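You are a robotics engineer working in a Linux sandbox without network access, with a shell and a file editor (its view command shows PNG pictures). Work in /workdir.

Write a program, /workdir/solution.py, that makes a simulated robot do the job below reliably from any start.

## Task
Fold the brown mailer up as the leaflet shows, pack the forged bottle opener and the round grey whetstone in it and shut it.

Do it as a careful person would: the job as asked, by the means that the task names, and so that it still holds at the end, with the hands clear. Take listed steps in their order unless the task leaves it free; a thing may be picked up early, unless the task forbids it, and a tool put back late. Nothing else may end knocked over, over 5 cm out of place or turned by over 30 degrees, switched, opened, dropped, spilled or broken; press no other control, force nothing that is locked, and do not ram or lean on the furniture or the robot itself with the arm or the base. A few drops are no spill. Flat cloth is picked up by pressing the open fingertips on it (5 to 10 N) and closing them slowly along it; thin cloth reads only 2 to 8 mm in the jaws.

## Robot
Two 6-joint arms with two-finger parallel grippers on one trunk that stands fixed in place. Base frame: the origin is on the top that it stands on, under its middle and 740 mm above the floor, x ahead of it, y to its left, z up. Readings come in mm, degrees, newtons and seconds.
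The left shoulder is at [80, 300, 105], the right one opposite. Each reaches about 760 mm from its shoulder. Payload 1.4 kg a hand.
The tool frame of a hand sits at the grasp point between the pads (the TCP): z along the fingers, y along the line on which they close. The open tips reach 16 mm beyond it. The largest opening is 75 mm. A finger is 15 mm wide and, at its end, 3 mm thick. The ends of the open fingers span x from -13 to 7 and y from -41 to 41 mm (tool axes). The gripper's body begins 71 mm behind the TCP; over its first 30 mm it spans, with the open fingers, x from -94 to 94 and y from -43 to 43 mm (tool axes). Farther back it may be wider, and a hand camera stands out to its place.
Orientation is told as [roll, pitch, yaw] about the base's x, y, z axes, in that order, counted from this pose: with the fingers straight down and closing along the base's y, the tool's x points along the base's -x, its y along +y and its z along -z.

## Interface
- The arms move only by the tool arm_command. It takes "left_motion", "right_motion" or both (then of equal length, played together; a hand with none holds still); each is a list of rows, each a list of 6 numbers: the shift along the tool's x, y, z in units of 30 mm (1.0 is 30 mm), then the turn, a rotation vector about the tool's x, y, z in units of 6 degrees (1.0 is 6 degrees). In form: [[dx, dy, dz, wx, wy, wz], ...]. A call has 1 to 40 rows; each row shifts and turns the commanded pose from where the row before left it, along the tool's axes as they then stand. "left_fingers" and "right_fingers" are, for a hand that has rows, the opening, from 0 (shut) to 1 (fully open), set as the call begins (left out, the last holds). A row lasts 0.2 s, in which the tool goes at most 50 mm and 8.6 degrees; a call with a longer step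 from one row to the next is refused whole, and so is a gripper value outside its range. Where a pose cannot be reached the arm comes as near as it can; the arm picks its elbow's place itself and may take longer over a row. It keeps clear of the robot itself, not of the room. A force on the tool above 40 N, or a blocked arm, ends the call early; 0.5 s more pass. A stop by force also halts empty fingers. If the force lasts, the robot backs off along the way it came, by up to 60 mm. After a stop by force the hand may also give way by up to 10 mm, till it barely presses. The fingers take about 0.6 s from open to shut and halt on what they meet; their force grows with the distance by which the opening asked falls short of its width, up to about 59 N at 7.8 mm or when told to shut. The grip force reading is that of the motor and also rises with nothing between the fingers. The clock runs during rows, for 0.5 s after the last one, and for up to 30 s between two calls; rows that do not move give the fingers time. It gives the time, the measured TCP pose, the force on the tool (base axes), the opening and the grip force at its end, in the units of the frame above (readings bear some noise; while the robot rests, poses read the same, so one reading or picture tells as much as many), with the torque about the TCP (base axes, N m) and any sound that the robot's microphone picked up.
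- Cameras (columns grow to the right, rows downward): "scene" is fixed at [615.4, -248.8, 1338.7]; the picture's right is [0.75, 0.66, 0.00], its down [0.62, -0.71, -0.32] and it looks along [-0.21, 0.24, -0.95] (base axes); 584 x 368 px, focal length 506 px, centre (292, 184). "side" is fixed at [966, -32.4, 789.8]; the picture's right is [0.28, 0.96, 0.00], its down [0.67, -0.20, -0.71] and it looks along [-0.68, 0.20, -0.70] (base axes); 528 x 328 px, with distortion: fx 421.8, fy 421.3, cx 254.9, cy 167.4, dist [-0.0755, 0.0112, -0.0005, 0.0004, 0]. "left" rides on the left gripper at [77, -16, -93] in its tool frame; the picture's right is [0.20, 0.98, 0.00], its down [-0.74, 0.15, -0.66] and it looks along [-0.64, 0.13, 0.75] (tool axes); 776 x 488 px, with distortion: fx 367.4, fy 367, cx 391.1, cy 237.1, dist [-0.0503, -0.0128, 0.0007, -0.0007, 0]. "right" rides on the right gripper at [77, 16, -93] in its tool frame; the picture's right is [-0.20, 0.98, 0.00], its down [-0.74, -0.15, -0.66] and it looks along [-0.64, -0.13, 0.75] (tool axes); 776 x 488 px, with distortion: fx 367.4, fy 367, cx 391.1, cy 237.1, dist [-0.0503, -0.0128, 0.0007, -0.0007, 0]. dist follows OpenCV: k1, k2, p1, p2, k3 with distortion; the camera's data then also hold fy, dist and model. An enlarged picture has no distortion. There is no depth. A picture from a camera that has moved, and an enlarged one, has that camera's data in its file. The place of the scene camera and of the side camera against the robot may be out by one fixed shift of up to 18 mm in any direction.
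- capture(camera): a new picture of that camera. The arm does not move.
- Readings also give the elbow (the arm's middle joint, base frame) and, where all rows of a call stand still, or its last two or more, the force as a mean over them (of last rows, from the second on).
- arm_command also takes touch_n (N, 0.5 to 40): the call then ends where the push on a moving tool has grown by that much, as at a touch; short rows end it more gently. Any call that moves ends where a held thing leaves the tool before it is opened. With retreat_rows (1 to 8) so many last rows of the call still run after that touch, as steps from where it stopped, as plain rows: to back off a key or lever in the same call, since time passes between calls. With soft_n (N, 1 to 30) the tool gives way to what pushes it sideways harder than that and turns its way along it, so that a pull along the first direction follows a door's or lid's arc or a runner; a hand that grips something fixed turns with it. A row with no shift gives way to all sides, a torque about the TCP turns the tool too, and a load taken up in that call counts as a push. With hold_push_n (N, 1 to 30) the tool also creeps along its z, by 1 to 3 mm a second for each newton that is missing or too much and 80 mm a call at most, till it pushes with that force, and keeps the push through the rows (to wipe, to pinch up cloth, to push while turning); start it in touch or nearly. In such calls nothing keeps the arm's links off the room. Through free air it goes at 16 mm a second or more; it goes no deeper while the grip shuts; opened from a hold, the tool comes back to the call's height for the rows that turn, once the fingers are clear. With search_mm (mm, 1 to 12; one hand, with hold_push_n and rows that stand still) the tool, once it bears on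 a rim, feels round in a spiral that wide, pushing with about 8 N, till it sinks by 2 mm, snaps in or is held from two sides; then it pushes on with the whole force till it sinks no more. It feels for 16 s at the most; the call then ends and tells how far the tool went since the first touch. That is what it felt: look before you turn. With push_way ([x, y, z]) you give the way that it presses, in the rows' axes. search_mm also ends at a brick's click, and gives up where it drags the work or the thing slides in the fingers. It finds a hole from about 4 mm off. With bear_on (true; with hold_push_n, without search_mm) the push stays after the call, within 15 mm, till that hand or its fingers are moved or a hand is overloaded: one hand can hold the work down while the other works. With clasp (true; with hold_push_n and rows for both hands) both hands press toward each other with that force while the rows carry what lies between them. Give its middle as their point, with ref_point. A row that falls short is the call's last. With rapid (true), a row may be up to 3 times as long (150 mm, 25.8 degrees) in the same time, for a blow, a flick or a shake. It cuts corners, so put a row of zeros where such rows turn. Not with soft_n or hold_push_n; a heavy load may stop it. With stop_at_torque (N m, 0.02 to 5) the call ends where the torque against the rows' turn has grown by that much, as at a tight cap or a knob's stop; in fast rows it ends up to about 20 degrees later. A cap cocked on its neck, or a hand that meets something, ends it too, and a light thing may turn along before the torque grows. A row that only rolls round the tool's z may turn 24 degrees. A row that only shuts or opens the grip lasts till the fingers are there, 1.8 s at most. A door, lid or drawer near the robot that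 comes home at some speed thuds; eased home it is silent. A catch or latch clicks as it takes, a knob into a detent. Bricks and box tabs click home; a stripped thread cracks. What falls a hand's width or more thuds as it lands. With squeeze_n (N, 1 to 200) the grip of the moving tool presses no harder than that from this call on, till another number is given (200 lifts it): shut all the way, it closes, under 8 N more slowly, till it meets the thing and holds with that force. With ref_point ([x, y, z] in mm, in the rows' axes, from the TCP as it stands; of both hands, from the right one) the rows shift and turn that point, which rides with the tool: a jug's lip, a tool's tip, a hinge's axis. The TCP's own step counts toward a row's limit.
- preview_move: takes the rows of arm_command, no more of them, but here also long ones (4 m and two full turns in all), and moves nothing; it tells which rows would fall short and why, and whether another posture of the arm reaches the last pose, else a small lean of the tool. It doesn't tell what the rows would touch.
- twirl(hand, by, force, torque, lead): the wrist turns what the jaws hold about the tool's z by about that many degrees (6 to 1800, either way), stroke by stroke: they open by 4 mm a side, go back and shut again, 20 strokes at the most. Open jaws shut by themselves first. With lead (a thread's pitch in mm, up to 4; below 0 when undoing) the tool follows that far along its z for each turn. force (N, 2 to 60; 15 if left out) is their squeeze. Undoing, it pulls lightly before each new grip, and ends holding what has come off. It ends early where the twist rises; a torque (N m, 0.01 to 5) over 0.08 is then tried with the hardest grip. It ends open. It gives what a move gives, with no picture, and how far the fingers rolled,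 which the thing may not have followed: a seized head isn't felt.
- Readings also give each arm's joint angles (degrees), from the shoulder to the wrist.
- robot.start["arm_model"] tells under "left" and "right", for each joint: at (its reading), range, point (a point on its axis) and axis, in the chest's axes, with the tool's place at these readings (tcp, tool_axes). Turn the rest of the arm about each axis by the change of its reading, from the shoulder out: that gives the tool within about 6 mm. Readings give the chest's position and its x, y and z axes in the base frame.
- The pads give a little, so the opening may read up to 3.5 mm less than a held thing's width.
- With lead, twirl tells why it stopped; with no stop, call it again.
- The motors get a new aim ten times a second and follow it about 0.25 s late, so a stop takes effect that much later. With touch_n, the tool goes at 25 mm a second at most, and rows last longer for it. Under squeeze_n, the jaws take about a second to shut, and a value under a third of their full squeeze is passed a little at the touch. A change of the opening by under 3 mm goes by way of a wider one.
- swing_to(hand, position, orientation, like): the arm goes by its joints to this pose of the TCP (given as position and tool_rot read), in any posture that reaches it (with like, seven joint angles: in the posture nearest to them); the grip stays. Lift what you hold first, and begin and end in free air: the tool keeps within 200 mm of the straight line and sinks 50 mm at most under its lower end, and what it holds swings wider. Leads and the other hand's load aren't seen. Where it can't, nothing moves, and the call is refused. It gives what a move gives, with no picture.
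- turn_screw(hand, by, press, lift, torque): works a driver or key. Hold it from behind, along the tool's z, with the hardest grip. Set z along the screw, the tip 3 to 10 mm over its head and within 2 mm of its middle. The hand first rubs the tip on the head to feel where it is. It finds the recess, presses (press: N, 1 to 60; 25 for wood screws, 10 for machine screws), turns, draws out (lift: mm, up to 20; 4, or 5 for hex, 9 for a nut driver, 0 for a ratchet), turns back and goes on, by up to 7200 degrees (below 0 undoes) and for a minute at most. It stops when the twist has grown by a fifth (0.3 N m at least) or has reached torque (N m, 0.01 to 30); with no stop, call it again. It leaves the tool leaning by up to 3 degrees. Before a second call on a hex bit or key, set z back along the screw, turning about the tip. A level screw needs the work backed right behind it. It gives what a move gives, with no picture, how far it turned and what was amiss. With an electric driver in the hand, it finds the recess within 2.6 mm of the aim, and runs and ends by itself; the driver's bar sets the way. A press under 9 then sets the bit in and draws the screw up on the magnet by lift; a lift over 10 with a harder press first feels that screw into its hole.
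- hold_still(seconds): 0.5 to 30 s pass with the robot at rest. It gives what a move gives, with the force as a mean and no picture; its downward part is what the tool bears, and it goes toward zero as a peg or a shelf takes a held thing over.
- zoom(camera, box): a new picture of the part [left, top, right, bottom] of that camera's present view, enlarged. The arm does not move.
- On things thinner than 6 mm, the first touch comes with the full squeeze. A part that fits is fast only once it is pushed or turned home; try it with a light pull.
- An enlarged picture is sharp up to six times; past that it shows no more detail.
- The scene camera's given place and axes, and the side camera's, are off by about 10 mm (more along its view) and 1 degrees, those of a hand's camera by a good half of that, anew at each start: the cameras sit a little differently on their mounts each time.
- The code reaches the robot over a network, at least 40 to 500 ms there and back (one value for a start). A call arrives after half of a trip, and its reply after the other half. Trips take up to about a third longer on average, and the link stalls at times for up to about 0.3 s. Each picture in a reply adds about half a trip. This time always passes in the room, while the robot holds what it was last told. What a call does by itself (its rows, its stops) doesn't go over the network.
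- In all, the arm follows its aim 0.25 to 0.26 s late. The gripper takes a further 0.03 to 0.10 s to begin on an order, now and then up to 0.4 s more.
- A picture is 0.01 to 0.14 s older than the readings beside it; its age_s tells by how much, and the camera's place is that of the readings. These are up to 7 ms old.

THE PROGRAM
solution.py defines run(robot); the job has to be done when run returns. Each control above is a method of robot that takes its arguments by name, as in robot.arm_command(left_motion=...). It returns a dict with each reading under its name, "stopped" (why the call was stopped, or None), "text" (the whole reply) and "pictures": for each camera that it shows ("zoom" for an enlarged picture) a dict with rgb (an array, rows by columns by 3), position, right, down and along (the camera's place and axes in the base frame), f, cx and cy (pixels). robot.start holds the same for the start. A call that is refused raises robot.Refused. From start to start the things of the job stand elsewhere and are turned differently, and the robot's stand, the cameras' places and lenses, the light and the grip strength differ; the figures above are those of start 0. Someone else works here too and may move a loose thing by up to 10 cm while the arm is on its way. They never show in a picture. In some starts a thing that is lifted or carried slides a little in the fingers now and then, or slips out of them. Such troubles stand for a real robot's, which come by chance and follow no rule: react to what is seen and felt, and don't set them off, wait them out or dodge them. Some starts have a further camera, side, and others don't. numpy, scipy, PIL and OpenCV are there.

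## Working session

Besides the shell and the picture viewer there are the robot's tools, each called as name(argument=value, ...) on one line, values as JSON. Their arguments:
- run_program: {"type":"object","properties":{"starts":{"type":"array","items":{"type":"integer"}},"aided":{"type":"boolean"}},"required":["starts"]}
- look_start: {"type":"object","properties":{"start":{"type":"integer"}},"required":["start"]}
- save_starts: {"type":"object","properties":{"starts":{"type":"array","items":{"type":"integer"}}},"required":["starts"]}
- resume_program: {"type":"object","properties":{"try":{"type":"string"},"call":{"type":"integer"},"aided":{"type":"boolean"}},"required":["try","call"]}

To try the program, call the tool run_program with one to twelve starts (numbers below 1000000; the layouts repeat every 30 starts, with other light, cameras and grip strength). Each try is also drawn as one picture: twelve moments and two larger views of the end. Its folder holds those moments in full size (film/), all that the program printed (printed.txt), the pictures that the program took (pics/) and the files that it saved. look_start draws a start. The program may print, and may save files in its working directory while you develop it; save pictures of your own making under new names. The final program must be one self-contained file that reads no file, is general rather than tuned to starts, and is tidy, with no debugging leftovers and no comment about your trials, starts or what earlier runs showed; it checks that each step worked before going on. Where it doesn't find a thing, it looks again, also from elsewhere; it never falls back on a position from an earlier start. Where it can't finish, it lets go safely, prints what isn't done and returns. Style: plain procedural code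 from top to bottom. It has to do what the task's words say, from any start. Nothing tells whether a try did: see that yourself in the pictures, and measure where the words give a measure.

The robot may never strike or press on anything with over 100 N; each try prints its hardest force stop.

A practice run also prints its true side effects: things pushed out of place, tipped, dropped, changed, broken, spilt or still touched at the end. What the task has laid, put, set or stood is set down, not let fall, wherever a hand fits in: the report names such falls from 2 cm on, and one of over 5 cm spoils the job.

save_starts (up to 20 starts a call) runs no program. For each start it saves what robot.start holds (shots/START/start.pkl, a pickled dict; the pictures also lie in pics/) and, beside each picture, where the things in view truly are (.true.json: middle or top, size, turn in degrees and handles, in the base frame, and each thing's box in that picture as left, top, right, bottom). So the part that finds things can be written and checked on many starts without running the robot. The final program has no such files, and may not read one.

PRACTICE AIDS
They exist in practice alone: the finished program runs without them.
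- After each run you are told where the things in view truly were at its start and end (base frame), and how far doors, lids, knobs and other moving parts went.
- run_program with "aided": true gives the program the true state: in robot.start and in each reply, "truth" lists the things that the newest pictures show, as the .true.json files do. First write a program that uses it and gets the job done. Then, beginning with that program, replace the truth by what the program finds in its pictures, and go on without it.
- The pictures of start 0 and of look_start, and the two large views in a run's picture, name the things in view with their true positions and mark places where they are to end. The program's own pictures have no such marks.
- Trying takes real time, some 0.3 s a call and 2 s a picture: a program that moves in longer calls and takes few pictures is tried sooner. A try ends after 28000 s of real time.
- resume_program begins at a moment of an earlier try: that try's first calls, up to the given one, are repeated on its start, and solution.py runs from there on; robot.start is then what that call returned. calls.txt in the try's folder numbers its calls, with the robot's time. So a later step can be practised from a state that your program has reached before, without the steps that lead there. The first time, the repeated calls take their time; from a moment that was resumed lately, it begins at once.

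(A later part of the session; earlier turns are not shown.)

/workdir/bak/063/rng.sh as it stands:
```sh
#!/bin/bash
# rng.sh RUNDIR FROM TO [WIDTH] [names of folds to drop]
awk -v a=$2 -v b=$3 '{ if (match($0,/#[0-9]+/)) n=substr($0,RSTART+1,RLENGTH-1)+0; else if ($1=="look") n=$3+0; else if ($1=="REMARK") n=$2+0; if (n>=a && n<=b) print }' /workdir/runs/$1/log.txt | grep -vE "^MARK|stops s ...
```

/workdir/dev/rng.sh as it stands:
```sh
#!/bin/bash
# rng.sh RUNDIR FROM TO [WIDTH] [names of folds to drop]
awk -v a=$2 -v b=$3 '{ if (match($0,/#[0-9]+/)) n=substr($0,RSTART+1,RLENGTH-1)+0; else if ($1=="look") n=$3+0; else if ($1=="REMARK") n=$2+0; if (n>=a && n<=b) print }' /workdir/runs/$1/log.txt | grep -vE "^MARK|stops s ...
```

```bash
cd /workdir; sed -n '305,457p' dev/carry.py
```

```text
    other = state["things"][STONE if name == OPENER else OPENER]
    reach = distance(foot(hand))
    room = np.min([room - 70, distance(other) - 110, leaflet_room(grid) - 90, (reach - 200) / 2, 580 - reach, grid[..., 0] - 100], 0)
    clear = np.min([room, card_room(grid) - EXTENT[name], grid[..., 1] * SIDE[hand] - 80], 0)
    if clear.max() > -15:
        merit = np.minimum(clear, 45) - distance(state["things"][name]) / 40
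    else:
        merit = np.min([room, 520 - distance(foot(hand) * [1, -1]), grid[..., 0] - 160], 0).clip(None, 15) - distance(state["things"][name]) / 10
    return [grid.reshape(-1, 2)[i] for i in np.argsort(-merit, None)[:40:4]], clear.max()


def park(name):
    """Moves a thing out of the mailer's way."""
    places = {hand: parking(name, hand, *state["ground"]) for hand in SIDE}
    taken = take(name, sorted(SIDE, key=lambda hand: effort(name, hand) - np.clip(places[hand][1], -20, 15)), False)
    if taken:
        grasp, start = taken
        hand = grasp[0]
        for place, turn in ((place, turn) for place in places[hand][0] for turn in (0, 40, -40, 80, -80)):
            thing = np.r_[place, bearing(foot(hand if places[hand][1] > -15 else HAND[SIDE[hand]]) - place) + turn - grasp[2]]
            end = stance_for(thing, grasp)
            way = across(hand, start, end + [0, 0, 30, 0, 0, 0])
            if min(body_room(hand, waypoint) for waypoint in way[2:]) > 10 and way_is_clear(hand, way + [on_table(end)]):
                print("   park", thing, places[hand][1])
                state["things"][name] = thing
                move(hand, way, step=25)
                break
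        else:
            end = start - [0, 0, 25, 0, 0, 0]
        set_down(name, hand, end, 35)
        swing({hand: [ALOFT]})


def survey():
    """Finds the flat mailer, the leaflet and the two things, and maps the table."""
    first = {camera: picture(camera) for camera in state["shift"]}
    rise()
    best = None, 0.15
    for pic in chain(first.values(), lookouts()):
        best = max(best, find_mailer(pic, np.array([300.0, 0]), 520, range(0, 360, 5)), key=lambda match: match[1])
        print("   blank", best)
        if best[1] > 0.55:
            break
    if best[0] is None:
        raise Stuck("the mailer is nowhere to be seen")
    state["belief"][:3] = best[0]
    for hand, _ in best_spots():
        for point in good_spots(hand)[:3]:
            if hand not in state["calibrated"] and elbow_room(hand, point) > (0 if state["calibrated"] else -60):
                hover({hand: point})
                swing({hand: [ALOFT]})
    pictures = []
    for camera, shift in state["shift"].items():
        now = picture(camera)
        found, score = find_mailer(now, state["belief"][:2], 70, state["belief"][2] + np.arange(-4, 5, 2))
        error = np.r_[state["belief"][:2] - found[:2], 0] if score > 0.3 else np.zeros(3)
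        shift += error
        pictures += [{**pic, "position": now["position"] + error} for pic in (now, first[camera])]
    found, score = max(map(find_leaflet, pictures), key=lambda match: match[1])
    state["leaflet"] = found if score > 0.5 else np.array([9e3, 0, 0])
    print("   leaflet", found, score, state["shift"])
    if leaflet_room(TURNING_SPOT) < 200:
        raise Stuck("the leaflet stands where the mailer has to be folded")
    for name in JAWS:
        search(name, pictures)
    state["ground"] = ground_map(pictures)


def clear_away(name):
    """Sets a thing aside if it lies where the mailer is to be slid and folded."""
    for _ in range(6):
        if name not in state["things"]:
            search(name)
        if not in_the_way(name):
            return
        park(name)
    raise Stuck("the %s is still in the way" % name)


def tray_room(hand, stance, opening):
    """How far a hand keeps from the open tray's walls and lid."""
    place, axes = on_table(stance)[:2]
    fingers = [np.linspace(part[:-1], part[1:], 4) for part in (finger_points(opening, side) for side in (-1, 1))]
    body = [[x, y, -71] for x in (-94, -40, 10) for y in (-43, 43)] + [[x, y - 16 * SIDE[hand], -86] for x in (70, 81, 92, 104) for y in (-17, 0, 17)]
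    x, y, z = (place + (np.r_[np.reshape(fingers, (-1, 3)), body] - TIP) @ axes.T).T
    walls = np.maximum(np.abs(np.maximum(np.abs(x) - 95, np.abs(y) - 55)) - 5, z - 62)
    q = solve(hand, on_table(stance))[0]
    link = box_frame()[1].T @ about(2, -SIDE[hand] * np.radians(q[0])) @ about(1, np.radians(q[1:4].sum()))
    motor = place - axes @ (TOOL + TIP) - 95 * link[:, 0]
    return min(walls.min(), np.min(53 + 0.06 * z - y), 20 + 0.06 * motor[2] - motor[1])


def stances_in_tray(name, grasp):
    """Ways to lay a thing in the tray, the best first. The opener lies askew along the front wall, the stone behind its tail."""
    hand, shift, turn, tilt, side = grasp
    if name == OPENER:
        state["ring side"] = ring = -SIDE[hand] * (-1 if turn else 1)
        spots = [(ring * x, y, 90 - ring * (90 - skew)) for x, y, skew in ((8, -14, 11), (8, -11, 13), (8, -7, 16), (8, -6, 11))]
    else:
        spots = [(-state["ring side"] * x, y, -90 - turn) for x, y in ((42, 16), (38, 12), (31, 8))]
    rated = []
    for rank, (x, y, yaw) in enumerate(spots):
        for lean, aside in product((5, 10, 15, 20, 25, 30), (-16, -8, 0, 8, 16)):
            stance = stance_for(np.r_[from_box(x, y), state["belief"][2] + yaw], (hand, shift, turn, lean, aside))
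            stance[2] = CARD + max(2, tilt - 37) + np.radians(abs(lean - tilt)) * (EXTENT[name] - 10) * 0.7
            if min(solve(hand, on_table(stance, up))[2] for up in (0, 96 - stance[2])) > 2:
                room = tray_room(hand, stance, width(hand) + 9)
                rated.append((4 * rank + abs(lean - tilt) + abs(aside - side) - 4 * min(room, 5), room, *stance))
    print("   tray", np.array(sorted(rated)[:2]))
    return [np.array(row[2:]) for row in sorted(rated)]


def carry_in(name, grasp, start):
    """Carries a thing low over the table, lifts it over the side wall and lays it in the tray."""
    hand, s = grasp[0], -SIDE[grasp[0]]
    low = np.r_[gate(hand, start[2] + 5)[:4], min(grasp[3], 30), 0]
    move(hand, across(hand, start, low) + [on_table(gate(hand))], step=25); say("gate", hand)
    doubt(3, 1.5)
    look(hand, {"back": 3, "front": 3})
    for end in stances_in_tray(name, grasp)[:12]:
        height = 96 + 1.5 * max(abs(lean - grasp[3]) for lean in (end[4], gate(hand)[4])) * EXTENT[name] / 67
        over = np.r_[end[:2] - 14 * box_frame()[1][:2, 1] * (name == STONE), height, end[3:]]
        side = np.r_[from_box(130 * s, -18), height, over[3] + wrapped(gate(hand)[3] - over[3]) / 4, over[4:]]
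        way = [on_table(stance) for stance in (gate(hand, height), side, over)]
        if way_is_clear(hand, way + [on_table(end)]):
            break
    else:
        raise Stuck("the %s cannot be brought into the tray" % name)
    move(hand, way, step=18); say("over", hand); shot("over")
    end[:2] += np.clip(over[:2] - from_box(*hand_pose(hand)[0][:2]), -10, 10) * 0.7
    move(hand, [on_table(end, 45)], step=15); say("in", hand)
    set_down(name, hand, end, 45); shot("down")
    move(hand, way[::-1], step=25)
    travel({hand: [aside(s)]})
    before = state["belief"][:2].copy()
    doubt(3, 1.5)
    see(hand, {"back": 3, "lid": 3})
    if np.linalg.norm(state["belief"][:2] - before) > 20:
        raise Stuck("the tray was pushed aside")


def pack(name):
    travel({HAND[s]: [aside(s)] for s in HAND})
    for _ in range(6):
        if name not in state["things"]:
            search(name)
        place = state["things"][name][:2]
        if np.all(np.abs(to_box([*place, 0])[:2]) < [80, 45]):
            return
        taken = take(name, sorted(SIDE, key=lambda hand: effort(name, hand)), True)
        if taken:
            carry_in(name, *taken)
    raise Stuck("the %s could not be picked up" % name)
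```

```bash
cd /workdir; dev/rng.sh 074_start140 280 376 150 '(back|front|ear|outer|top|inner|lid|wing|tuck)' | head -70
```

```text
 REMARK 374 ['stopped in row 27 (left hand): the force on the tool passed its limit at 42 N (the readings are from after the stop); the commanded pose
 REMARK 375 ['stopped in row 6 (left hand): the force on the tool passed its limit at 46 N (the readings are from after the stop); the commanded pose 
Trouble: a move was stopped: stopped in row 6 (left hand): the force on the tool passed its limit at 46 N (the readings.
RETRY #375 | [78 -77 -97] 35.0 19 fe-=89 be-=90
 RANGE left [89. 21. 76. 87.2 98.5 -10. ]
 RANGE left [89.3 21.6 72.4 90.1 98.5 -9.7]
 RANGE left [89.6 22.5 68.3 93.3 98.5 -9.5]
 RANGE left [89.9 23.7 63.8 96.6 98.4 -9.2]
 RANGE left [90.2 25.2 58.9 100.2 98.4 -8.9]
 RANGE left [90.4 27. 53.2 104. 98.4 -8.6]
 RANGE left [90.4 29. 47. 108.3 98.4 -8.6]
 again scene [167. -72.4 -90. ] 0.5497229
 RANGE right [-24.8 -26.7 120.2 91.4 67. -99.7]
 RANGE right [-26.2 -30. 121.5 98.8 51.2 -68.7]
```

```bash
cd /workdir; grep -n -E "^MARK s" runs/074_start140/log.txt | tr '\n' ' '; awk '/^MARK s11/{f=1} f' runs/074_start140/log.txt | grep -v "^    [a-zA-Z ]" | cut -c1-170 | sed -E 's/ +/ /g' | head -40
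```

```text
9:MARK s1 16 14:MARK s2 23 17:MARK s3 23 39:MARK s4 68 58:MARK s5 93 84:MARK s6 136 96:MARK s7 151 108:MARK s8 166 157:MARK s9 213 200:MARK s10 254 205:MARK s11 263 MARK s11 263
 grasp bottle opener ('left', -35, 0, 17, 10) 0
 REMARK 374 ['stopped in row 27 (left hand): the force on the tool passed its limit at 42 N (the readings are from after the stop); the commanded pose is now the measur
 REMARK 375 ['stopped in row 6 (left hand): the force on the tool passed its limit at 46 N (the readings are from after the stop); the commanded pose is now the measure
Trouble: a move was stopped: stopped in row 6 (left hand): the force on the tool passed its limit at 46 N (the readings.
RETRY #375 t529 | box [ 78 -77 -97] 35.0 19 fe-=89 wing-=1 front=86 outer-=90 top-=93 be-=90 inner-=87 ~fe+=89 lid=6 back=91 ~outer+=90 top+=92 ~be+=89 ~inner+=86 wing+=-
 RANGE left [ 89. 21. 76. 87.2 98.5 -10. ]
 RANGE left [89.3 21.6 72.4 90.1 98.5 -9.7]
 RANGE left [89.6 22.5 68.3 93.3 98.5 -9.5]
 RANGE left [89.9 23.7 63.8 96.6 98.4 -9.2]
 RANGE left [ 90.2 25.2 58.9 100.2 98.4 -8.9]
 RANGE left [ 90.4 27. 53.2 104. 98.4 -8.6]
 RANGE left [ 90.4 29. 47. 108.3 98.4 -8.6]
 again scene [167. -72.4 -90. ] 0.5497229
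 RANGE right [-24.8 -26.7 120.2 91.4 67. -99.7]
 RANGE right [-26.2 -30. 121.5 98.8 51.2 -68.7]
 look left 385 FAILED
 look right 386 FAILED
Trouble: the mailer does not look as it should.
RETRY #386 t547 | box [134 -72 -87] 54.0 90 fe-=89 front=86 outer-=90 top-=92 be-=90 inner-=87 fe+=89 ~lid=4 ~back=91 outer+=90 top+=92 be+=90 inner+=87 ~wing+=-1
 RANGE right [-13.5 -42.1 119.9 90.7 61.4 -46.4]
 RANGE right [-17.5 -40.8 116.9 94.5 60.8 -50.9]
 RANGE right [-21.8 -39.3 113.8 98.4 60.2 -55.6]
 RANGE right [-26.1 -37.7 110.6 102.4 59.8 -60.6]
 RANGE right [-30.6 -36. 107.3 106.4 59.6 -65.6]
 RANGE right [-30.6 -34.5 103.5 108.7 59.6 -65.6]
 RANGE right [-30.6 -32.9 99.6 111. 59.6 -65.6]
 RANGE right [-38.4 -50.2 109.7 99. 57.3 -70.8]
 RANGE right [-35.7 -47.1 112.2 97.9 58.4 -75.6]
 RANGE right [-33.3 -43.6 114.5 96.7 59.6 -80.7]
 RANGE right [-31.1 -39.8 116.4 95.5 61.1 -85.7]
 RANGE right [-29. -35.7 118. 94.2 62.8 -90.5]
 RANGE right [-26.9 -31.3 119.3 92.9 64.8 -95.2]
 RANGE right [-24.8 -26.7 120.2 91.4 67. -99.7]
 again scene [167. -72.4 -90. ] 0.5206035
 RANGE right [-24.8 -26.7 120.2 91.4 67. -99.7]
 RANGE right [-26.2 -30. 121.5 98.8 51.2 -68.7]
 look left 398 FAILED
 look right 399 FAILED
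Trouble: the mailer does not look as it should.
```

View /workdir/runs/074_start140/film.png

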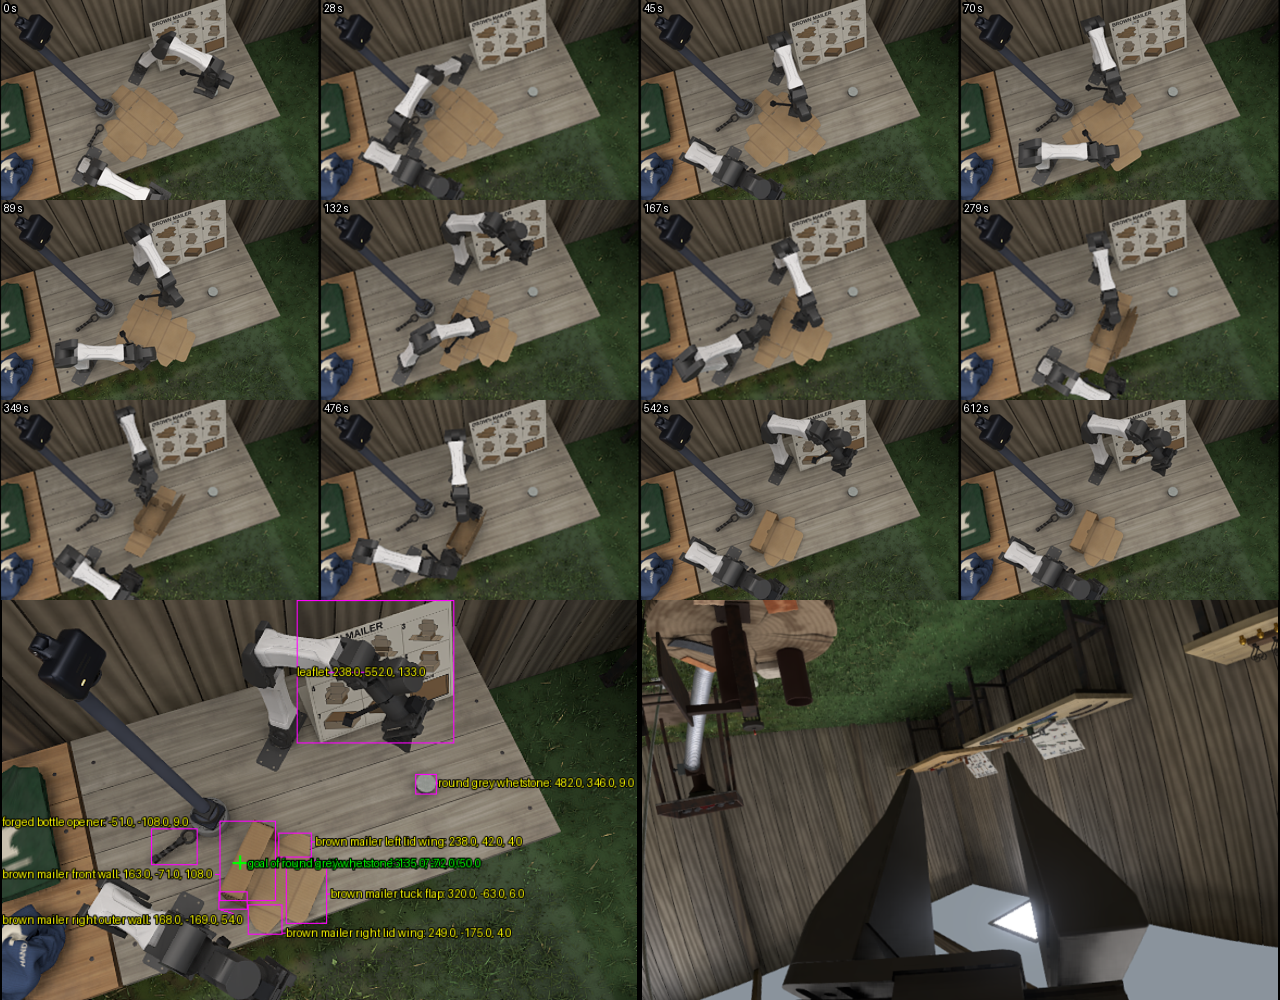

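```bash
cd /workdir; head -17 runs/074_start140/log.txt | cut -c1-170 | sed -E 's/ +/ /g'; echo ------147; grep -v "^    [a-zA-Z ]" runs/074_start147/log.txt | head -24 | cut -c1-150 | sed -E 's/ +/ /g'; echo ...; awk '/^MARK s11/{f=1} f' runs/074_start147/log.txt | grep -v -E "^    [a-zA-Z ]|RANGE" | cut -c1-110 | sed -E 's/ +/ /g' | head -40
```

```text
 blank (array([220., 80., 165.]), np.float32(0.87823904))
 look left 7 good 444 0.83 chg [ -0.8 -0.9 1.4 -5.1 -18.8 -2.7] box [209.3 67.9 164.7] dq [-0.4 0.2 0.3 0.6 0.5 0.6] 
 look right 12 good 431 0.76 chg [ 1.7 -0.2 -6. -1.5 5.8 -3.8] box [210.8 67. 166. ] dq [-0.5 0.4 0.1 1. 1.4 4. ] 
 leaflet [250. 610. 192.] 0.5656463655261765 {'scene': array([ -5., -15., 0.]), 'side': array([ 10., -25., 0.])}
 search bottle opener (array([ 20., -148., 90.]), np.float32(0.84686905))
 search whetstone (array([488., 348., 0.]), np.float32(0.7548804))
DONE find the things #16 t20 | box [213 68 165] 2.0 0 
 opener [ 20 -147 89] z9 t0 tstone [482 346 -72] z9 t0 {'bottle opener': array([ 20., -148., 90.]), 'whetstone': array([488., 348., 0.])}
MARK s1 16
 grasp bottle opener ('left', 8, 0, 8, 0) 0
 near [ -40. -130. 70.] 0.5580496 [ 20. -148. 90.]
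DONE set the bottle opener aside #23 t34 | box [213 68 165] 2.0 0 
 opener [ -51 -108 64] z9 t0 tstone [482 346 -72] z9 t0 {'whetstone': array([488., 348., 0.]), 'bottle opener': array([ -40., -130., 70.])}
MARK s2 23
DONE set the whetstone aside #23 t34 | box [213 68 165] 2.0 0 
 opener [ -51 -108 64] z9 t0 tstone [482 346 -72] z9 t0 {'whetstone': array([488., 348., 0.]), 'bottle opener': array([ -40., -130., 70.])}
MARK s3 23
------147
 blank (array([230., 130., 95.]), np.float32(0.7012519))
 look right 7 good 554 0.73 chg [ 0.2 -0.2 -2.9 -10.9 -9.5 -4.2] box [224.3 142. 95.8] dq [-0.5 0.4 0.3 -0.9 0.1 1.5] 
 look left 12 good 393 0.75 chg [ 0. -2.6 0.1 2.4 -13.4 -5. ] box [214.3 145.7 96.8] dq [-0.3 1.2 -0.3 0.6 2.2 0.3] 
 leaflet [-130. 320. 92.] 0.9023009785016376 {'scene': array([-15., 15., 0.]), 'side': array([-15., 5., 0.])}
 search bottle opener (array([ 208., -108., 155.]), np.float32(0.62356025))
 search bottle opener (array([ 208., -108., 155.]), np.float32(0.64306283))
 search whetstone (array([ 60., 484., 0.]), np.float32(0.73340535))
DONE find the things #16 t22 | box [214 145 97] 2.0 0 
MARK s1 16
 grasp bottle opener ('right', 8, 0, 25, 0) 1
 near [ 204. -110. 155.] 0.8279241 [ 208. -108. 155.]
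lifted 2 #25 t34 R [-253 45 24] w17 off [-3 1 -3] | box [214 145 97] 2.0 0 
 park [ 350. -340. 172.1] 50.0
down #28 t40 R [-497 -62 -3] w17 off [ 0 9 -5] | box [214 145 97] 2.0 0 
 REMARK 30 ['heard: thud, thud']
DONE set the bottle opener aside #31 t46 | box [214 145 97] 2.0 0 
MARK s2 31
DONE set the whetstone aside #31 t46 | box [214 145 97] 2.0 0 
MARK s3 31
 look right 34 good 679 0.73 chg [-0. 0. -0. 0.2 -0.7 -0.5] box [214.7 145.3 96.8] dq [ 0.7 0.4 0.5 -1. 0.1 1.8] 
 look right 40 good 538 0.81 chg [-0.2 -0.6 -0.4 1.1 2.5 3.2] box [268.7 25.3 95.3] dq [ 0.6 0.2 0.1 -0.9 -0.2 1.8] 
slid #40 t59 | box [267 22 96] 2.0 0 
 look left 42 good 342 0.84 chg [ 0.5 0.2 -0. 1.9 -2.3 1. ] box [267.8 23.9 95.9] dq [-0.6 1. -0.3 0.7 2.2 0.7] 
 look right 43 good 581 0.82 chg [-0.2 0.1 -0.3 0.5 -0.9 1. ] box [268.4 24.3 96.1] dq [ 0.4 0.3 -0.1 -0.8 -0.2 0.9] 
...
MARK s11 289
 grasp bottle opener ('right', 8, 0, 25, 0) 1
 near [ 354.6 -317.2 85. ] 0.569284 [ 344.6 -339.2 172.1]
 grasp bottle opener ('right', 8, 180, 25, 0) 1
 near [ 360.6 -355.2 280. ] 0.6252398 [ 354.6 -317.2 85. ]
 grasp bottle opener ('right', -15, 0, 25, 0) 1
 near [ 254.6 -421.2 180. ] 0.46365756 [ 360.6 -355.2 460. ]
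 grasp bottle opener ('right', 8, 0, 25, -10) 1
 near [ 254.6 -421.2 0. ] 0.5825537 [ 254.6 -421.2 180. ]
 grasp bottle opener ('right', -35, 0, 25, 0) 1
 near [ 350.6 -429.2 90. ] 0.45235536 [ 254.6 -421.2 180. ]
 grasp bottle opener ('right', 8, 0, 25, 10) 1
 near [ 224.6 -427.2 5. ] 0.45887804 [ 350.6 -429.2 90. ]
Trouble: the bottle opener could not be picked up.
RETRY #364 t644 | box [252 2 -91] 2.0 0 fe+=89 ~front=88 outer+=90 top+=93 inner+=87 fe-=89 be+=89 inner-=89
 again scene [247. 12.7 -90. ] 0.8433271
 look left 374 good 681 0.77 chg [-0.6 0. 0. -6.8 1.5 2.3] box [247. 6.1 -89.6] dq [-1.8 0.6 -0.1 
 look right 375 good 692 0.80 chg [-2. 0.5 -1.2 1.9 0.1 0.4] box [246.4 7. -89.5] dq [ 1.1 1.2 -1.7
 grasp bottle opener ('right', -15, 180, 17, 0) 1
 near [ 216.6 -421.2 0. ] 0.59037155 [ 224.6 -427.2 5. ]
 grasp bottle opener ('right', 8, 180, 8, -10) 1
 near [ 220.6 -417.2 5. ] 0.6018859 [ 216.6 -421.2 0. ]
 grasp bottle opener ('right', -15, 180, 8, 0) 1
 near [ 342.6 -431.2 85. ] 0.45470864 [ 220.6 -417.2 5. ]
 grasp bottle opener ('right', -15, 0, 17, 0) 1
 near [ 360.6 -407.2 85. ] 0.53186303 [ 342.6 -431.2 85. ]
 grasp bottle opener ('right', 8, 0, 46, 0) 1
 near [ 364.6 -377.2 85. ] 0.5269061 [ 360.6 -407.2 85. ]
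 grasp bottle opener ('right', -15, 180, 17, 0) 1
 near [ 358.6 -403.2 280. ] 0.45219064 [ 364.6 -377.2 85. ]
Trouble: the bottle opener could not be picked up.
RETRY #466 t803 | box [252 2 -91] 2.0 0 fe+=89 ~front=88 outer+=90 top+=93 inner+=87 fe-=89 be+=89 inner-=89
 again scene [256.4 12. -89.5] 0.8535075
 look left 476 good 666 0.78 chg [ 0.1 0. -0. -4.4 10.3 -0.4] box [246.4 7.4 -89.5] dq [-2. 0.4 0. 
 look right 477 good 675 0.81 chg [-0.6 0.2 -0. -0.6 1. -0.2] box [245.7 7. -89.6] dq [ 1.1 1.3 -1.7
 grasp bottle opener ('right', -15, 0, 25, -10) 1
 near [ 354.6 -375.2 85. ] 0.5198864 [ 358.6 -403.2 460. ]
 grasp bottle opener ('right', 8, 0, 32, -10) 1
 near [ 358.6 -345.2 85. ] 0.5307547 [ 354.6 -375.2 85. ]
 grasp bottle opener ('right', 8, 0, 32, 10) 1
```

View /workdir/runs/074_start147/film.png

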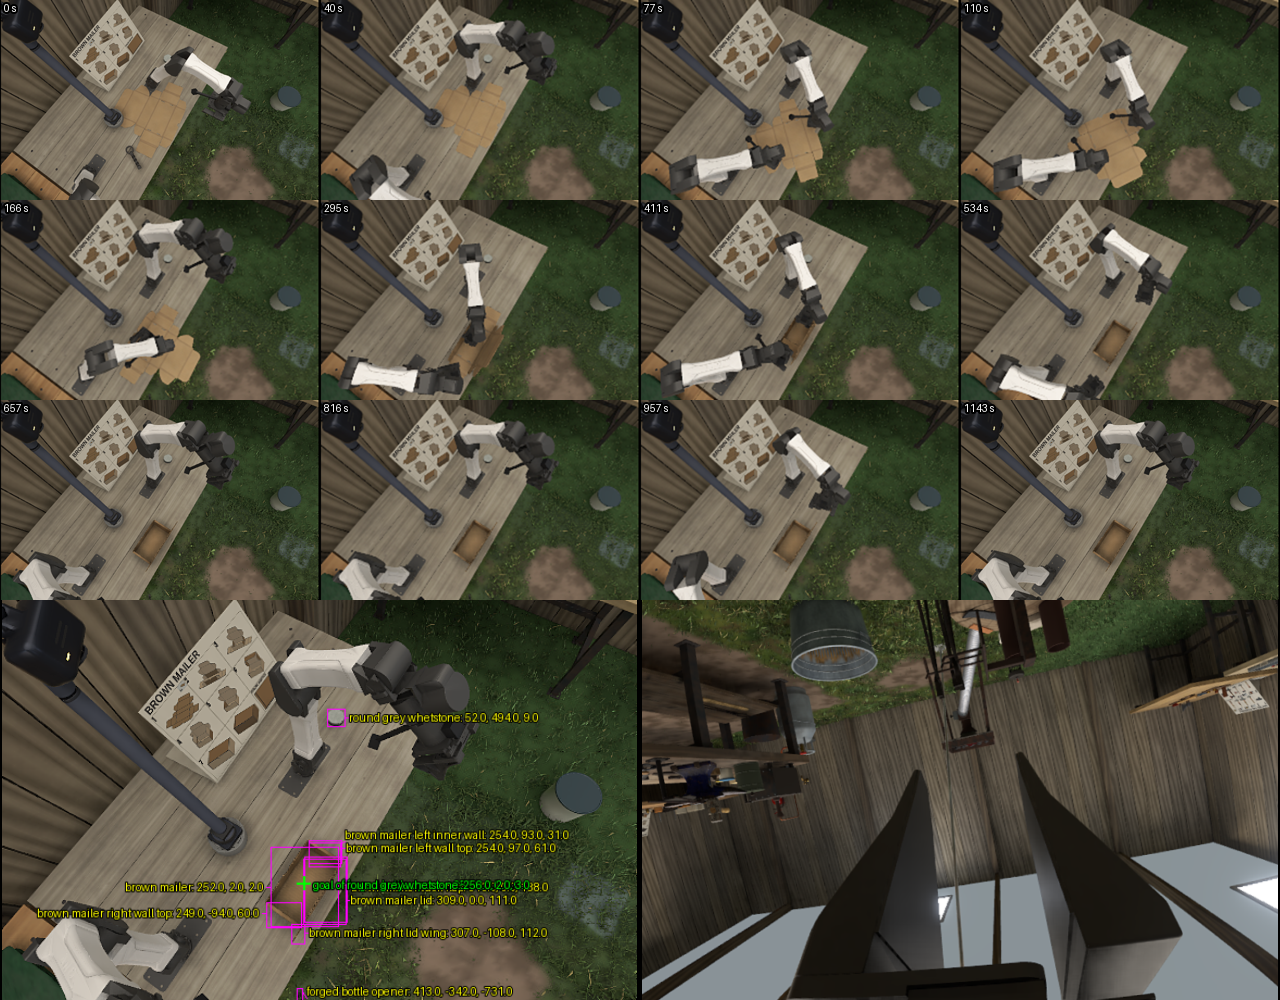

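```bash
cd /workdir; grep -v "^    [a-zA-Z ]" runs/074_start152/log.txt | head -24 | cut -c1-170 | sed -E 's/ +/ /g'; ls runs/074_start147 runs/074_start147/pics | head -40 | tr '\n' ' '; cat tmp/m1.py | head -30; grep -h "  park" runs/0[5-7]*/log.txt | awk '{print}' | sort | uniq | wc -l
```

```text
 blank (array([385., 115., 80.]), np.float32(0.772895))
 look left 7 good 532 0.90 chg [ 1.5 -2.4 -2.6 8.4 -6.3 -4.6] box [371.5 117.2 81.1] dq [ 0.1 0.4 0.1 1.7 1.6 -1.8] 
 look right 12 good 551 0.82 chg [-1.3 3.3 -2.7 -5.9 -3.9 -5.9] box [370.8 114.1 81.5] dq [ 0.1 0.5 -0.1 1.6 3.3 1.8] 
 leaflet [510. 550. 32.] 0.5928732537087938 {'scene': array([-15., 0., 0.]), 'side': array([10., 15., 0.])}
 search bottle opener (array([ 116., -108., 115.]), np.float32(0.8148197))
 search whetstone (array([592., 336., 0.]), np.float32(0.8354195))
DONE find the things #16 t23 | box [375 115 79] 2.0 0 
MARK s1 16
 grasp bottle opener ('left', -35, 0, 17, 0) 1
 near [ 104. -112. 120.] 0.86545897 [ 116. -108. 115.]
lifted -1 #25 t40 L [-291 208 20] w16 off [ 2 1 -7] | box [375 115 79] 2.0 0 
 park [140. 730. -60.5] 43.93798828125
 REMARK 27 ['stopped in row 40 (left hand): the force on the tool passed its limit at 41 N (the readings are from after the stop); the commanded pose is now the measure
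 REMARK 28 ['the left forearm leant on something, up to 12 N', 'stopped in row 5 (left hand): the force on the tool passed its limit at 41 N (the readings are from afte
Trouble: a move was stopped: stopped in row 5 (left hand): the force on the tool passed its limit at 41 N (the readings.
RETRY #28 t51 | box [375 115 79] 2.0 0 
 REMARK 29 ["stopped in row 4 (left hand): the force on the tool changed by as much as was asked; the commanded pose now lies on the row's line, as far along as the too
 RANGE left [-74.1 15.6 83.4 88.9 83.7 30.9]
 RANGE left [-74.1 15.9 80.2 91.8 83.7 30.9]
 again scene [370.8 114.1 78.5] 0.87398833
DONE set the bottle opener aside #36 t65 | box [375 115 79] 2.0 0 
MARK s2 36
DONE set the whetstone aside #36 t65 | box [375 115 79] 2.0 0 
MARK s3 36
runs/074_start147: calls.txt film film.png fit_007.jpg fit_012.jpg fit_034.jpg fit_040.jpg fit_042.jpg fit_043.jpg fit_049.jpg fit_051.jpg fit_052.jpg fit_058.jpg fit_060.jpg fit_061.jpg fit_067.jpg fit_069.jpg fit_070.jpg fit_076.jpg fit_078.jpg fit_079.jpg fit_085.jpg fit_087.jpg fit_088.jpg fit_094.jpg fit_097.jpg fit_099.jpg fit_109.jpg fit_111.jpg fit_118.jpg fit_121.jpg fit_124.jpg fit_138.jpg fit_150.jpg fit_154.jpg fit_159.jpg fit_163.jpg fit_166.jpg fit_169.jpg import sys,pickle,numpy as np
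sys.path.insert(0,'/workdir/dev'); import selfc
exec(open('/workdir/dev/clear.py').read())
def say(*a): pass
shot=fine=mark=say
exec(open('/workdir/dev/fold.py').read())
M=selfc.make(globals())
for run,n in (('070_start136',220),('070_start125',170),('070_start138',161),('070_start120',161),('070_start133',173)):
    L=pickle.load(open(f'/workdir/runs/{run}/log.pkl','rb'))
    S=[l for l in L if l[0]==n][0][3]; state.update(S)
    s=-1; hand='left'; sy=-1; wall='front'; name='front ear-'
    stance=[(42, -13, 110), (44, -13, 110), (46, -13, 110), (48, -13, 112), (48, -13, 115)]
    def behind(angle, off=3.0, push=0.0, shift=(0, 0, 0)):
        place, panel = on_panel(name, {name: angle}, s * 129, sy * 74.5, off)
        axes = posed(s, *[np.interp(angle, (0, 35, 70, 105, 140), values) for values in zip(*stance)])
        return pose(place + np.array(shift) * [s, 1, 1], axes, push=push * panel[:, 2])
    plan=trace(hand,[pose([195 * s, sy * 45, 70], behind(0)[1]), behind(0, 18, 0, (42, 0, 26)),behind(0,16),behind(0)],25,8)
    print(run,state['belief'][:3],offsets('left'))
    print('  ',[ (round(M(q,state['goal']['right'])[0]),) [0] for q,_ in plan], M(plan[8][0],state['goal']['right'])[1], behind(0, 18, 0, (42, 0, 26))[0])
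56
```

View /workdir/runs/074_start152/film.png

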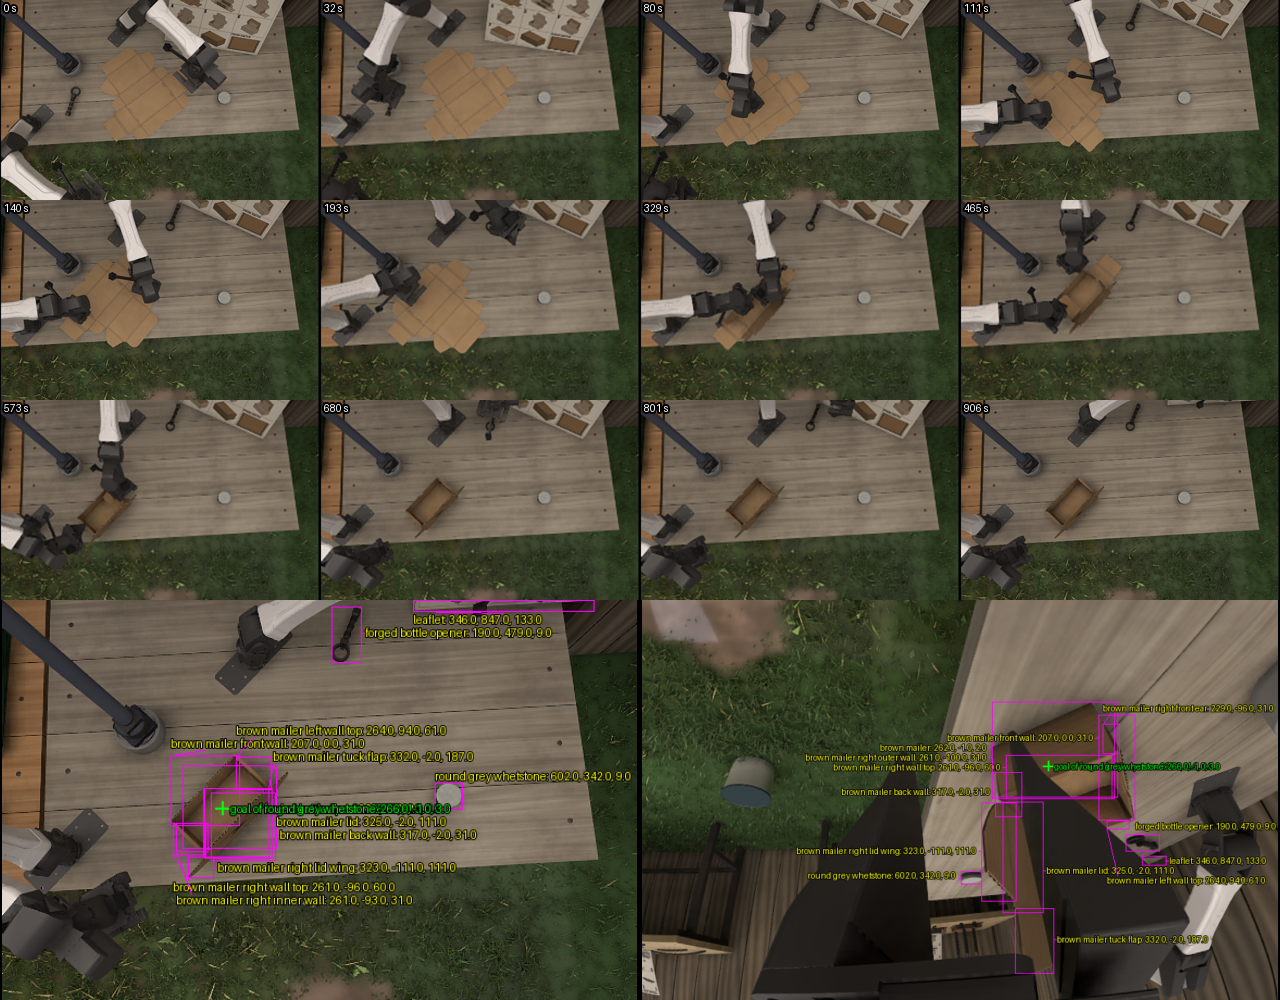

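```bash
cd /workdir; cat dev/find.py; cat dev/dbg.py | head -60
```

```text
CARD_TINT = np.array([0.12, 0.17])


def robot_mask(pic, skip=None):
    """Where the robot stands in a picture."""
    limbs = [([10, 0, 0], [10, 0, 50], 55), ([10, 0, 0], [10, 0, 1000], 25)]
    for hand, s in SIDE.items():
        place, axes = forward(hand, joints_now(hand))
        foot, elbow, wrist = np.array([60, 300 * s, 0]), state["reply"][hand + "_elbow"], place - axes @ TOOL
        limbs += [(foot - [0, 70, 0], foot + [0, 70, 0], 45), (foot, foot + 130 * UP, 55), (foot + 105 * UP, elbow, 45)]
        if hand != skip:
            limbs += [(elbow, wrist, 55), (wrist, place - 80 * axes[:, 2], 75), (wrist, place, 45), (wrist, place + axes @ [87, 0, -105], 25)]
    mask = np.zeros(pic["rgb"].shape[:2], np.uint8)
    for a, b, radius in limbs:
        for (u, v), depth in zip(*project(pic, np.linspace(a, b, 24))):
            if depth > 100 and max(abs(u), abs(v)) < 3000:
                cv2.circle(mask, (int(u), int(v)), int(pic["f"] * radius / depth), 1, -1)
    return mask


def picture(camera):
    """A new picture with its camera in the base frame, and with a mask of the robot."""
    if camera not in SIDE:
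        pic = call("capture", camera=camera)["pictures"][camera]
        return {**pic, "mask": robot_mask(pic), "position": pic["position"] + state["shift"][camera]}
    pic = tool_view(camera)
    place, axes = forward(camera, joints_now(camera) + offsets(camera))
    pic = {**moved(pic, axes, place, np.zeros(3)), "mask": finger_mask(pic, width(camera))}
    pic["mask"] |= robot_mask(pic, camera)
    return pic


def from_above(pic, centre, half, cell, height):
    """A picture laid out on a level plane round a place: its tints, and where they are valid."""
    steps = np.arange(-int(half / cell), int(half / cell) + 1) * cell
    x, y = np.meshgrid(centre[0] + steps, centre[1] + steps)
    points = np.stack([x, y, np.full(x.shape, height)], -1)
    uv, depth = project(pic, points)
    rows, columns = pic["mask"].shape
    valid = (depth > 30) & (uv[..., 0] > 1) & (uv[..., 0] < columns - 2) & (uv[..., 1] > 1) & (uv[..., 1] < rows - 2)
    valid &= np.linalg.norm(points - pic["position"], axis=-1) < 4 * pic["position"][2]
    uv = np.clip(uv, -10, 2000)
    return sample(tint(cv2.GaussianBlur(pic["rgb"], (0, 0), 0.7)), uv), valid & (sample(pic["mask"], uv) == 0)


def best_match(evidence, shape, centre, cell, yaws):
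    """The place, turn and score at which a stencil fits a map of evidence best."""
    middle, best = (len(shape) - 1) / 2, (-np.inf, None)
    for yaw in yaws:
        stencil = cv2.warpAffine(shape, cv2.getRotationMatrix2D((middle, middle), -float(yaw), 1), shape.shape)
        scores = cv2.matchTemplate(evidence.astype(np.float32), stencil, cv2.TM_CCORR)
        _, score, _, at = cv2.minMaxLoc(scores)
        if score > best[0]:
            best = score, np.r_[centre[:2] + (np.array(at) - (len(scores) - 1) / 2) * cell, yaw]
    return best[1], best[0] / np.abs(shape).sum()


def find_mailer(pic, centre, reach, yaws):
    """The mailer's place and turn near a place, from its colour against the table, and how well it fits."""
    cell, half = 5.0, 300
    card, eye = np.zeros((int(2 * half / cell) + 1,) * 2, np.uint8), to_box(pic["position"])
    for name, turn, shift in zip(NAMES, *panel_frames(state["folds"])):
        corners = np.array([(x, y, CARD) for x, y in PANELS[name][3]]) @ turn.T + shift
        shadow = eye[:2] + (corners[:, :2] - eye[:2]) * (eye[2] - CARD) / (eye[2] - corners[:, 2:])
        cv2.fillConvexPoly(card, np.round((shadow + half) / cell).astype(np.int32), 1)
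    shape = card * np.where(cv2.erode(card, np.ones((13, 13))), 0.3, 1.0) - (cv2.dilate(card, np.ones((13, 13))) - card)
    colour, valid = from_above(pic, centre, half + reach, cell, CARD)
    if valid.sum() < 300:
        return None, 0.0
    bright = valid & (colour[..., 0] > np.percentile(colour[valid, 0], 85) - 0.45)
    counts = np.histogram2d(*colour[bright, 1:].T, bins=100, range=[[-0.3, 0.7]] * 2)[0]
    counts, (da, db) = cv2.GaussianBlur(counts, (0, 0), 2), np.round(CARD_TINT * 100).astype(int)
    pairs = counts[:-da, :-db] * counts[da:, db:]
    brown = np.array(np.unravel_index(pairs.argmax(), pairs.shape)) / 100 - 0.295 + CARD_TINT
    like = np.clip(3 - np.linalg.norm(colour[..., 1:] - brown, axis=-1) / 0.036, -1, 1)
    like[colour[..., 0] < np.median(colour[bright, 0]) - 0.8] = -0.3
    return best_match(like * valid, shape.astype(np.float32), np.array(centre, float), cell, yaws)


# The two things to pack.
OPENER, STONE = "bottle opener", "whetstone"


def ground_of(colour, valid):
    """Each cell's brightness and warmth against the table's, and which cells show table or card."""
    warmth = colour[..., 1] + colour[..., 2]
    bright = valid & (colour[..., 0] > np.percentile(colour[valid, 0], 80) - 0.4) & (colour[..., 1] > -0.1)
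    counts = cv2.GaussianBlur(np.histogram(warmth[bright], 150, (-0.5, 1))[0].astype(np.float32)[None], (0, 0), 2)[0]
    peak = np.argmax((counts > 0.4 * counts.max()) & (counts >= np.roll(counts, -1)))
    warmth = warmth - (peak / 100 - 0.495)
    light = colour[..., 0] - np.median(colour[bright & (np.abs(warmth) < 0.05), 0])
    return light, warmth


def find_thing(name, pic, centre, reach, cell):
    """A thing's place and turn near a place, and how well it fits: the opener is dark, the stone bluer than the table."""
    half = 85
    colour, valid = from_above(pic, centre, half + reach, cell, 8.5 if name == OPENER else 17)
    if valid.sum() * cell ** 2 < 8000:
        return None, 0.0
    light, warmth = ground_of(colour, valid)
    x, y = np.meshgrid(*[np.arange(-int(half / cell), int(half / cell) + 1) * cell] * 2)
    if name == OPENER:
        away = np.minimum(np.maximum(np.abs(x + 19) - 47, np.abs(y) - 8), np.abs(np.hypot(x - 45, y) - 17.5) - 3.5)
        evidence, gap, yaws = np.clip((-0.5 - light) / 0.2, -1, 1), 4, range(0, 360, 5)
        evidence[(evidence < 0) & ((warmth < -0.07) | (colour[..., 1] < -0.1))] = 0
    else:
        away, gap, yaws = np.hypot(x, y) - 26, 2, [0]
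        evidence = np.clip((-0.06 - warmth) / 0.03, -1, 1) * (light > (-0.7 if reach < 200 else -0.2))
    within, around = away < 0, (away > gap) & (away < gap + 12)
    shape = (within / within.sum() - around / around.sum()).astype(np.float32)
    return best_match(evidence * valid, shape, np.array(centre, float), cell, yaws)


def find_leaflet(pic):
    """The middle of the leaflet's lower edge, its turn, and how well it fits: rows of drawings on pale paper that leans back."""
    cell, reach, pad, centre, marks = 10.0, 80, 28, np.array([200.0, 0]), []
    drawings, margins = [(x, -1.3) for x in (-150, -120, -15, 15, 120, 150)], [(x, 2) for x in (-200, -68, 68, 200)]
    rows = [(-22, [(x, -1.5) for x in range(-180, 181, 60)])] + [(up, drawings + margins) for up in (42, 133, 218)]
    for up, row in rows + [(up, [(x, 0.5) for x in range(-180, 181, 60)]) for up in (8, 90, 176)]:
        colour, valid = from_above(pic, centre, (reach + pad) * cell, cell, max(up, 0) * 0.89)
        light, warmth = ground_of(colour, valid)
        paper = np.clip((light - 3 * warmth - 0.2) / 0.15, -1, 1) * valid
        marks += [(paper * weight, np.array([x, up * (0.45 if up > 0 else 1), 0])) for x, weight in row]
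    best = None, 0.0
    for yaw in range(0, 360, 4):
        shifts = [pad + np.round(spin(UP, yaw)[:2] @ point / cell).astype(int) for _, point in marks]
        scores = sum(paper[j:j + 2 * reach + 1, i:i + 2 * reach + 1] for (paper, _), (i, j) in zip(marks, shifts))
        j, i = np.unravel_index(scores.argmax(), scores.shape)
        best = max(best, (np.r_[centre + (np.array([i, j]) - reach) * cell, yaw], scores.max() / 70), key=lambda match: match[1])
    return best


# ---- development only ----
import os, builtins, pickle, copy, base64, zlib, time as _time
np.set_printoptions(precision=1, suppress=True, linewidth=220)
_LOG = open('log.txt', 'w'); _D = {'n': 0, 'log': [], 'truth': {}, 'looks': 0}
def print(*a): builtins.print(*a, file=_LOG, flush=True)
def _note(r):
    for t in r.get('truth') or []: _D['truth'][t['name'].replace('brown mailer ', '')] = dict(t, n=_D['n'])
_call = call
def call(name, **a):
    r = _call(name, **a); _D['n'] += 1; _note(r)
    rem = [l for l in r['text'].split('\n') if l and not l.startswith(('stops so far', 'time', 'left_', 'right_', 'chest', 'left joints', 'right joints'))] if name == 'arm_command' else []
    if rem: print('   REMARK', _D['n'], rem)
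    _D['log'].append([_D['n'], name, {k: v for k, v in r.items() if k != 'pictures'}, snap()])
    if len(_D['log']) % 10 == 0: dump()
    return r
def snap(): return copy.deepcopy({k: v for k, v in state.items() if k != 'robot'} | {'reply': {k: v for k, v in state['reply'].items() if k not in ('pictures', 'truth', 'arm_model')}})
def dump(): pickle.dump(_D['log'], open('log.pkl', 'wb'))
TN = {'front wall': 'front', 'back wall': 'back', 'lid': 'lid', 'tuck flap': 'tuck'}
for _s, _t in (('right', '+'), ('left', '-')):
    for _a, _b in (('outer wall', 'outer'), ('wall top', 'top'), ('inner wall', 'inner'), ('front ear', 'front ear'), ('back ear', 'back ear'), ('lid wing', 'wing')):
        TN[_s + ' ' + _a] = _b + _t
def true_folds(): return {TN[k]: t['now'] for k, t in _D['truth'].items() if k in TN}
def true_box(): b = _D['truth']['brown mailer']; return np.array([*b['centre'][:2], b['yaw']])
def say(tag='', *hands):
    out = [tag, '#%d' % _D['n'], 't%.0f' % state['reply']['time']]
    for h in hands:
        p, r = hand_pose(h); out += [h[0].upper(), p.round().astype(int), 'w%.0f' % width(h), 'off', (p - hand_goal(h)).round().astype(int)]
    if 'brown mailer' in _D['truth']:
        b = _D['truth']['brown mailer']
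        out += ['| box', true_box().astype(int), b['centre'][2], b['tilt'], ' '.join('%s%s=%.0f' % ('' if t['n'] == _D['n'] else '~', TN[k].replace('front ear', 'fe').replace('back ear', 'be'), t['now']) for k, t in _D['truth'].items() if k in TN and abs(t['now']) > 0.9)]
    print(*out)
def mark(name): _D['log'][-1][3] = snap(); print('MARK', name, _D['n']); dump()
def restore(robot, blob):
    _D['n'], s, _D['truth'] = pickle.loads(zlib.decompress(base64.b64decode(blob))); state.update({'clicks': 0, 'locked': set(), 'misses': dict.fromkeys(SIDE, 0), **s}); state['robot'] = robot
_look = look
def look(hand, *a, **k):
    fit = _look(hand, *a, **k)
    _D['log'][-1][3] = snap()
    if fit is None: print('   look', hand, _D['n'], 'FAILED'); return None
    im = fit['camera']['rgb'][:, :, ::-1].copy()
    for u, g in zip(*fit['marks']): cv2.circle(im, (int(round(u[0] * 16)), int(round(u[1] * 16))), 18, (0, 255, 0) if g else (0, 0, 255), -1, cv2.LINE_AA, 4)
    cv2.putText(im, '%d %s' % (_D['n'], hand), (5, 24), 0, 0.8, (0, 255, 255), 2); cv2.imwrite('fit_%03d.jpg' % _D['n'], im)
    loose = (a[0] if a else k.get('loose')) or {}
    print('   look', hand, _D['n'], 'good', fit['good'], '%.2f' % fit['share'], 'chg', fit['change'][:6], 'box', state['belief'][:3], 'dq', offsets(hand), ' '.join('%s=%.0f(%.0f)' % (n, fit['folds'][n], s) for n, s in zip(loose, fit['sd'][6:])))
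    return fit
def shot(*a, **k): pass
def force(h):
    q = joints_now(h); dq = state['goal'][h] + state['extra'][h] - q
    return box_frame()[1].T @ np.linalg.lstsq(np.degrees(jacobian(h, q, TIP)[:3]).T[:5] / STIFFNESS[:5, None], np.radians(dq)[:5], rcond=None)[0]
def fine(t):
    F = true_folds()
    if 'top' + t in F: print('       ', ' '.join('%s=%.1f' % (k, F[k + t]) for k in ('outer', 'top', 'inner')), 'grip', state['reply'][HAND[1 if t == '+' else -1] + '_grip_force'], state['reply'][HAND[1 if t == '+' else -1] + '_width'])
def things_true():
    return ' '.join('%s %s z%d t%d'%(k[-6:],np.r_[t['centre'][:2],t['yaw']].astype(int),t['centre'][2],t.get('tilt',0)) for k,t in _D['truth'].items() if k[-6:] in('opener','tstone'))
```

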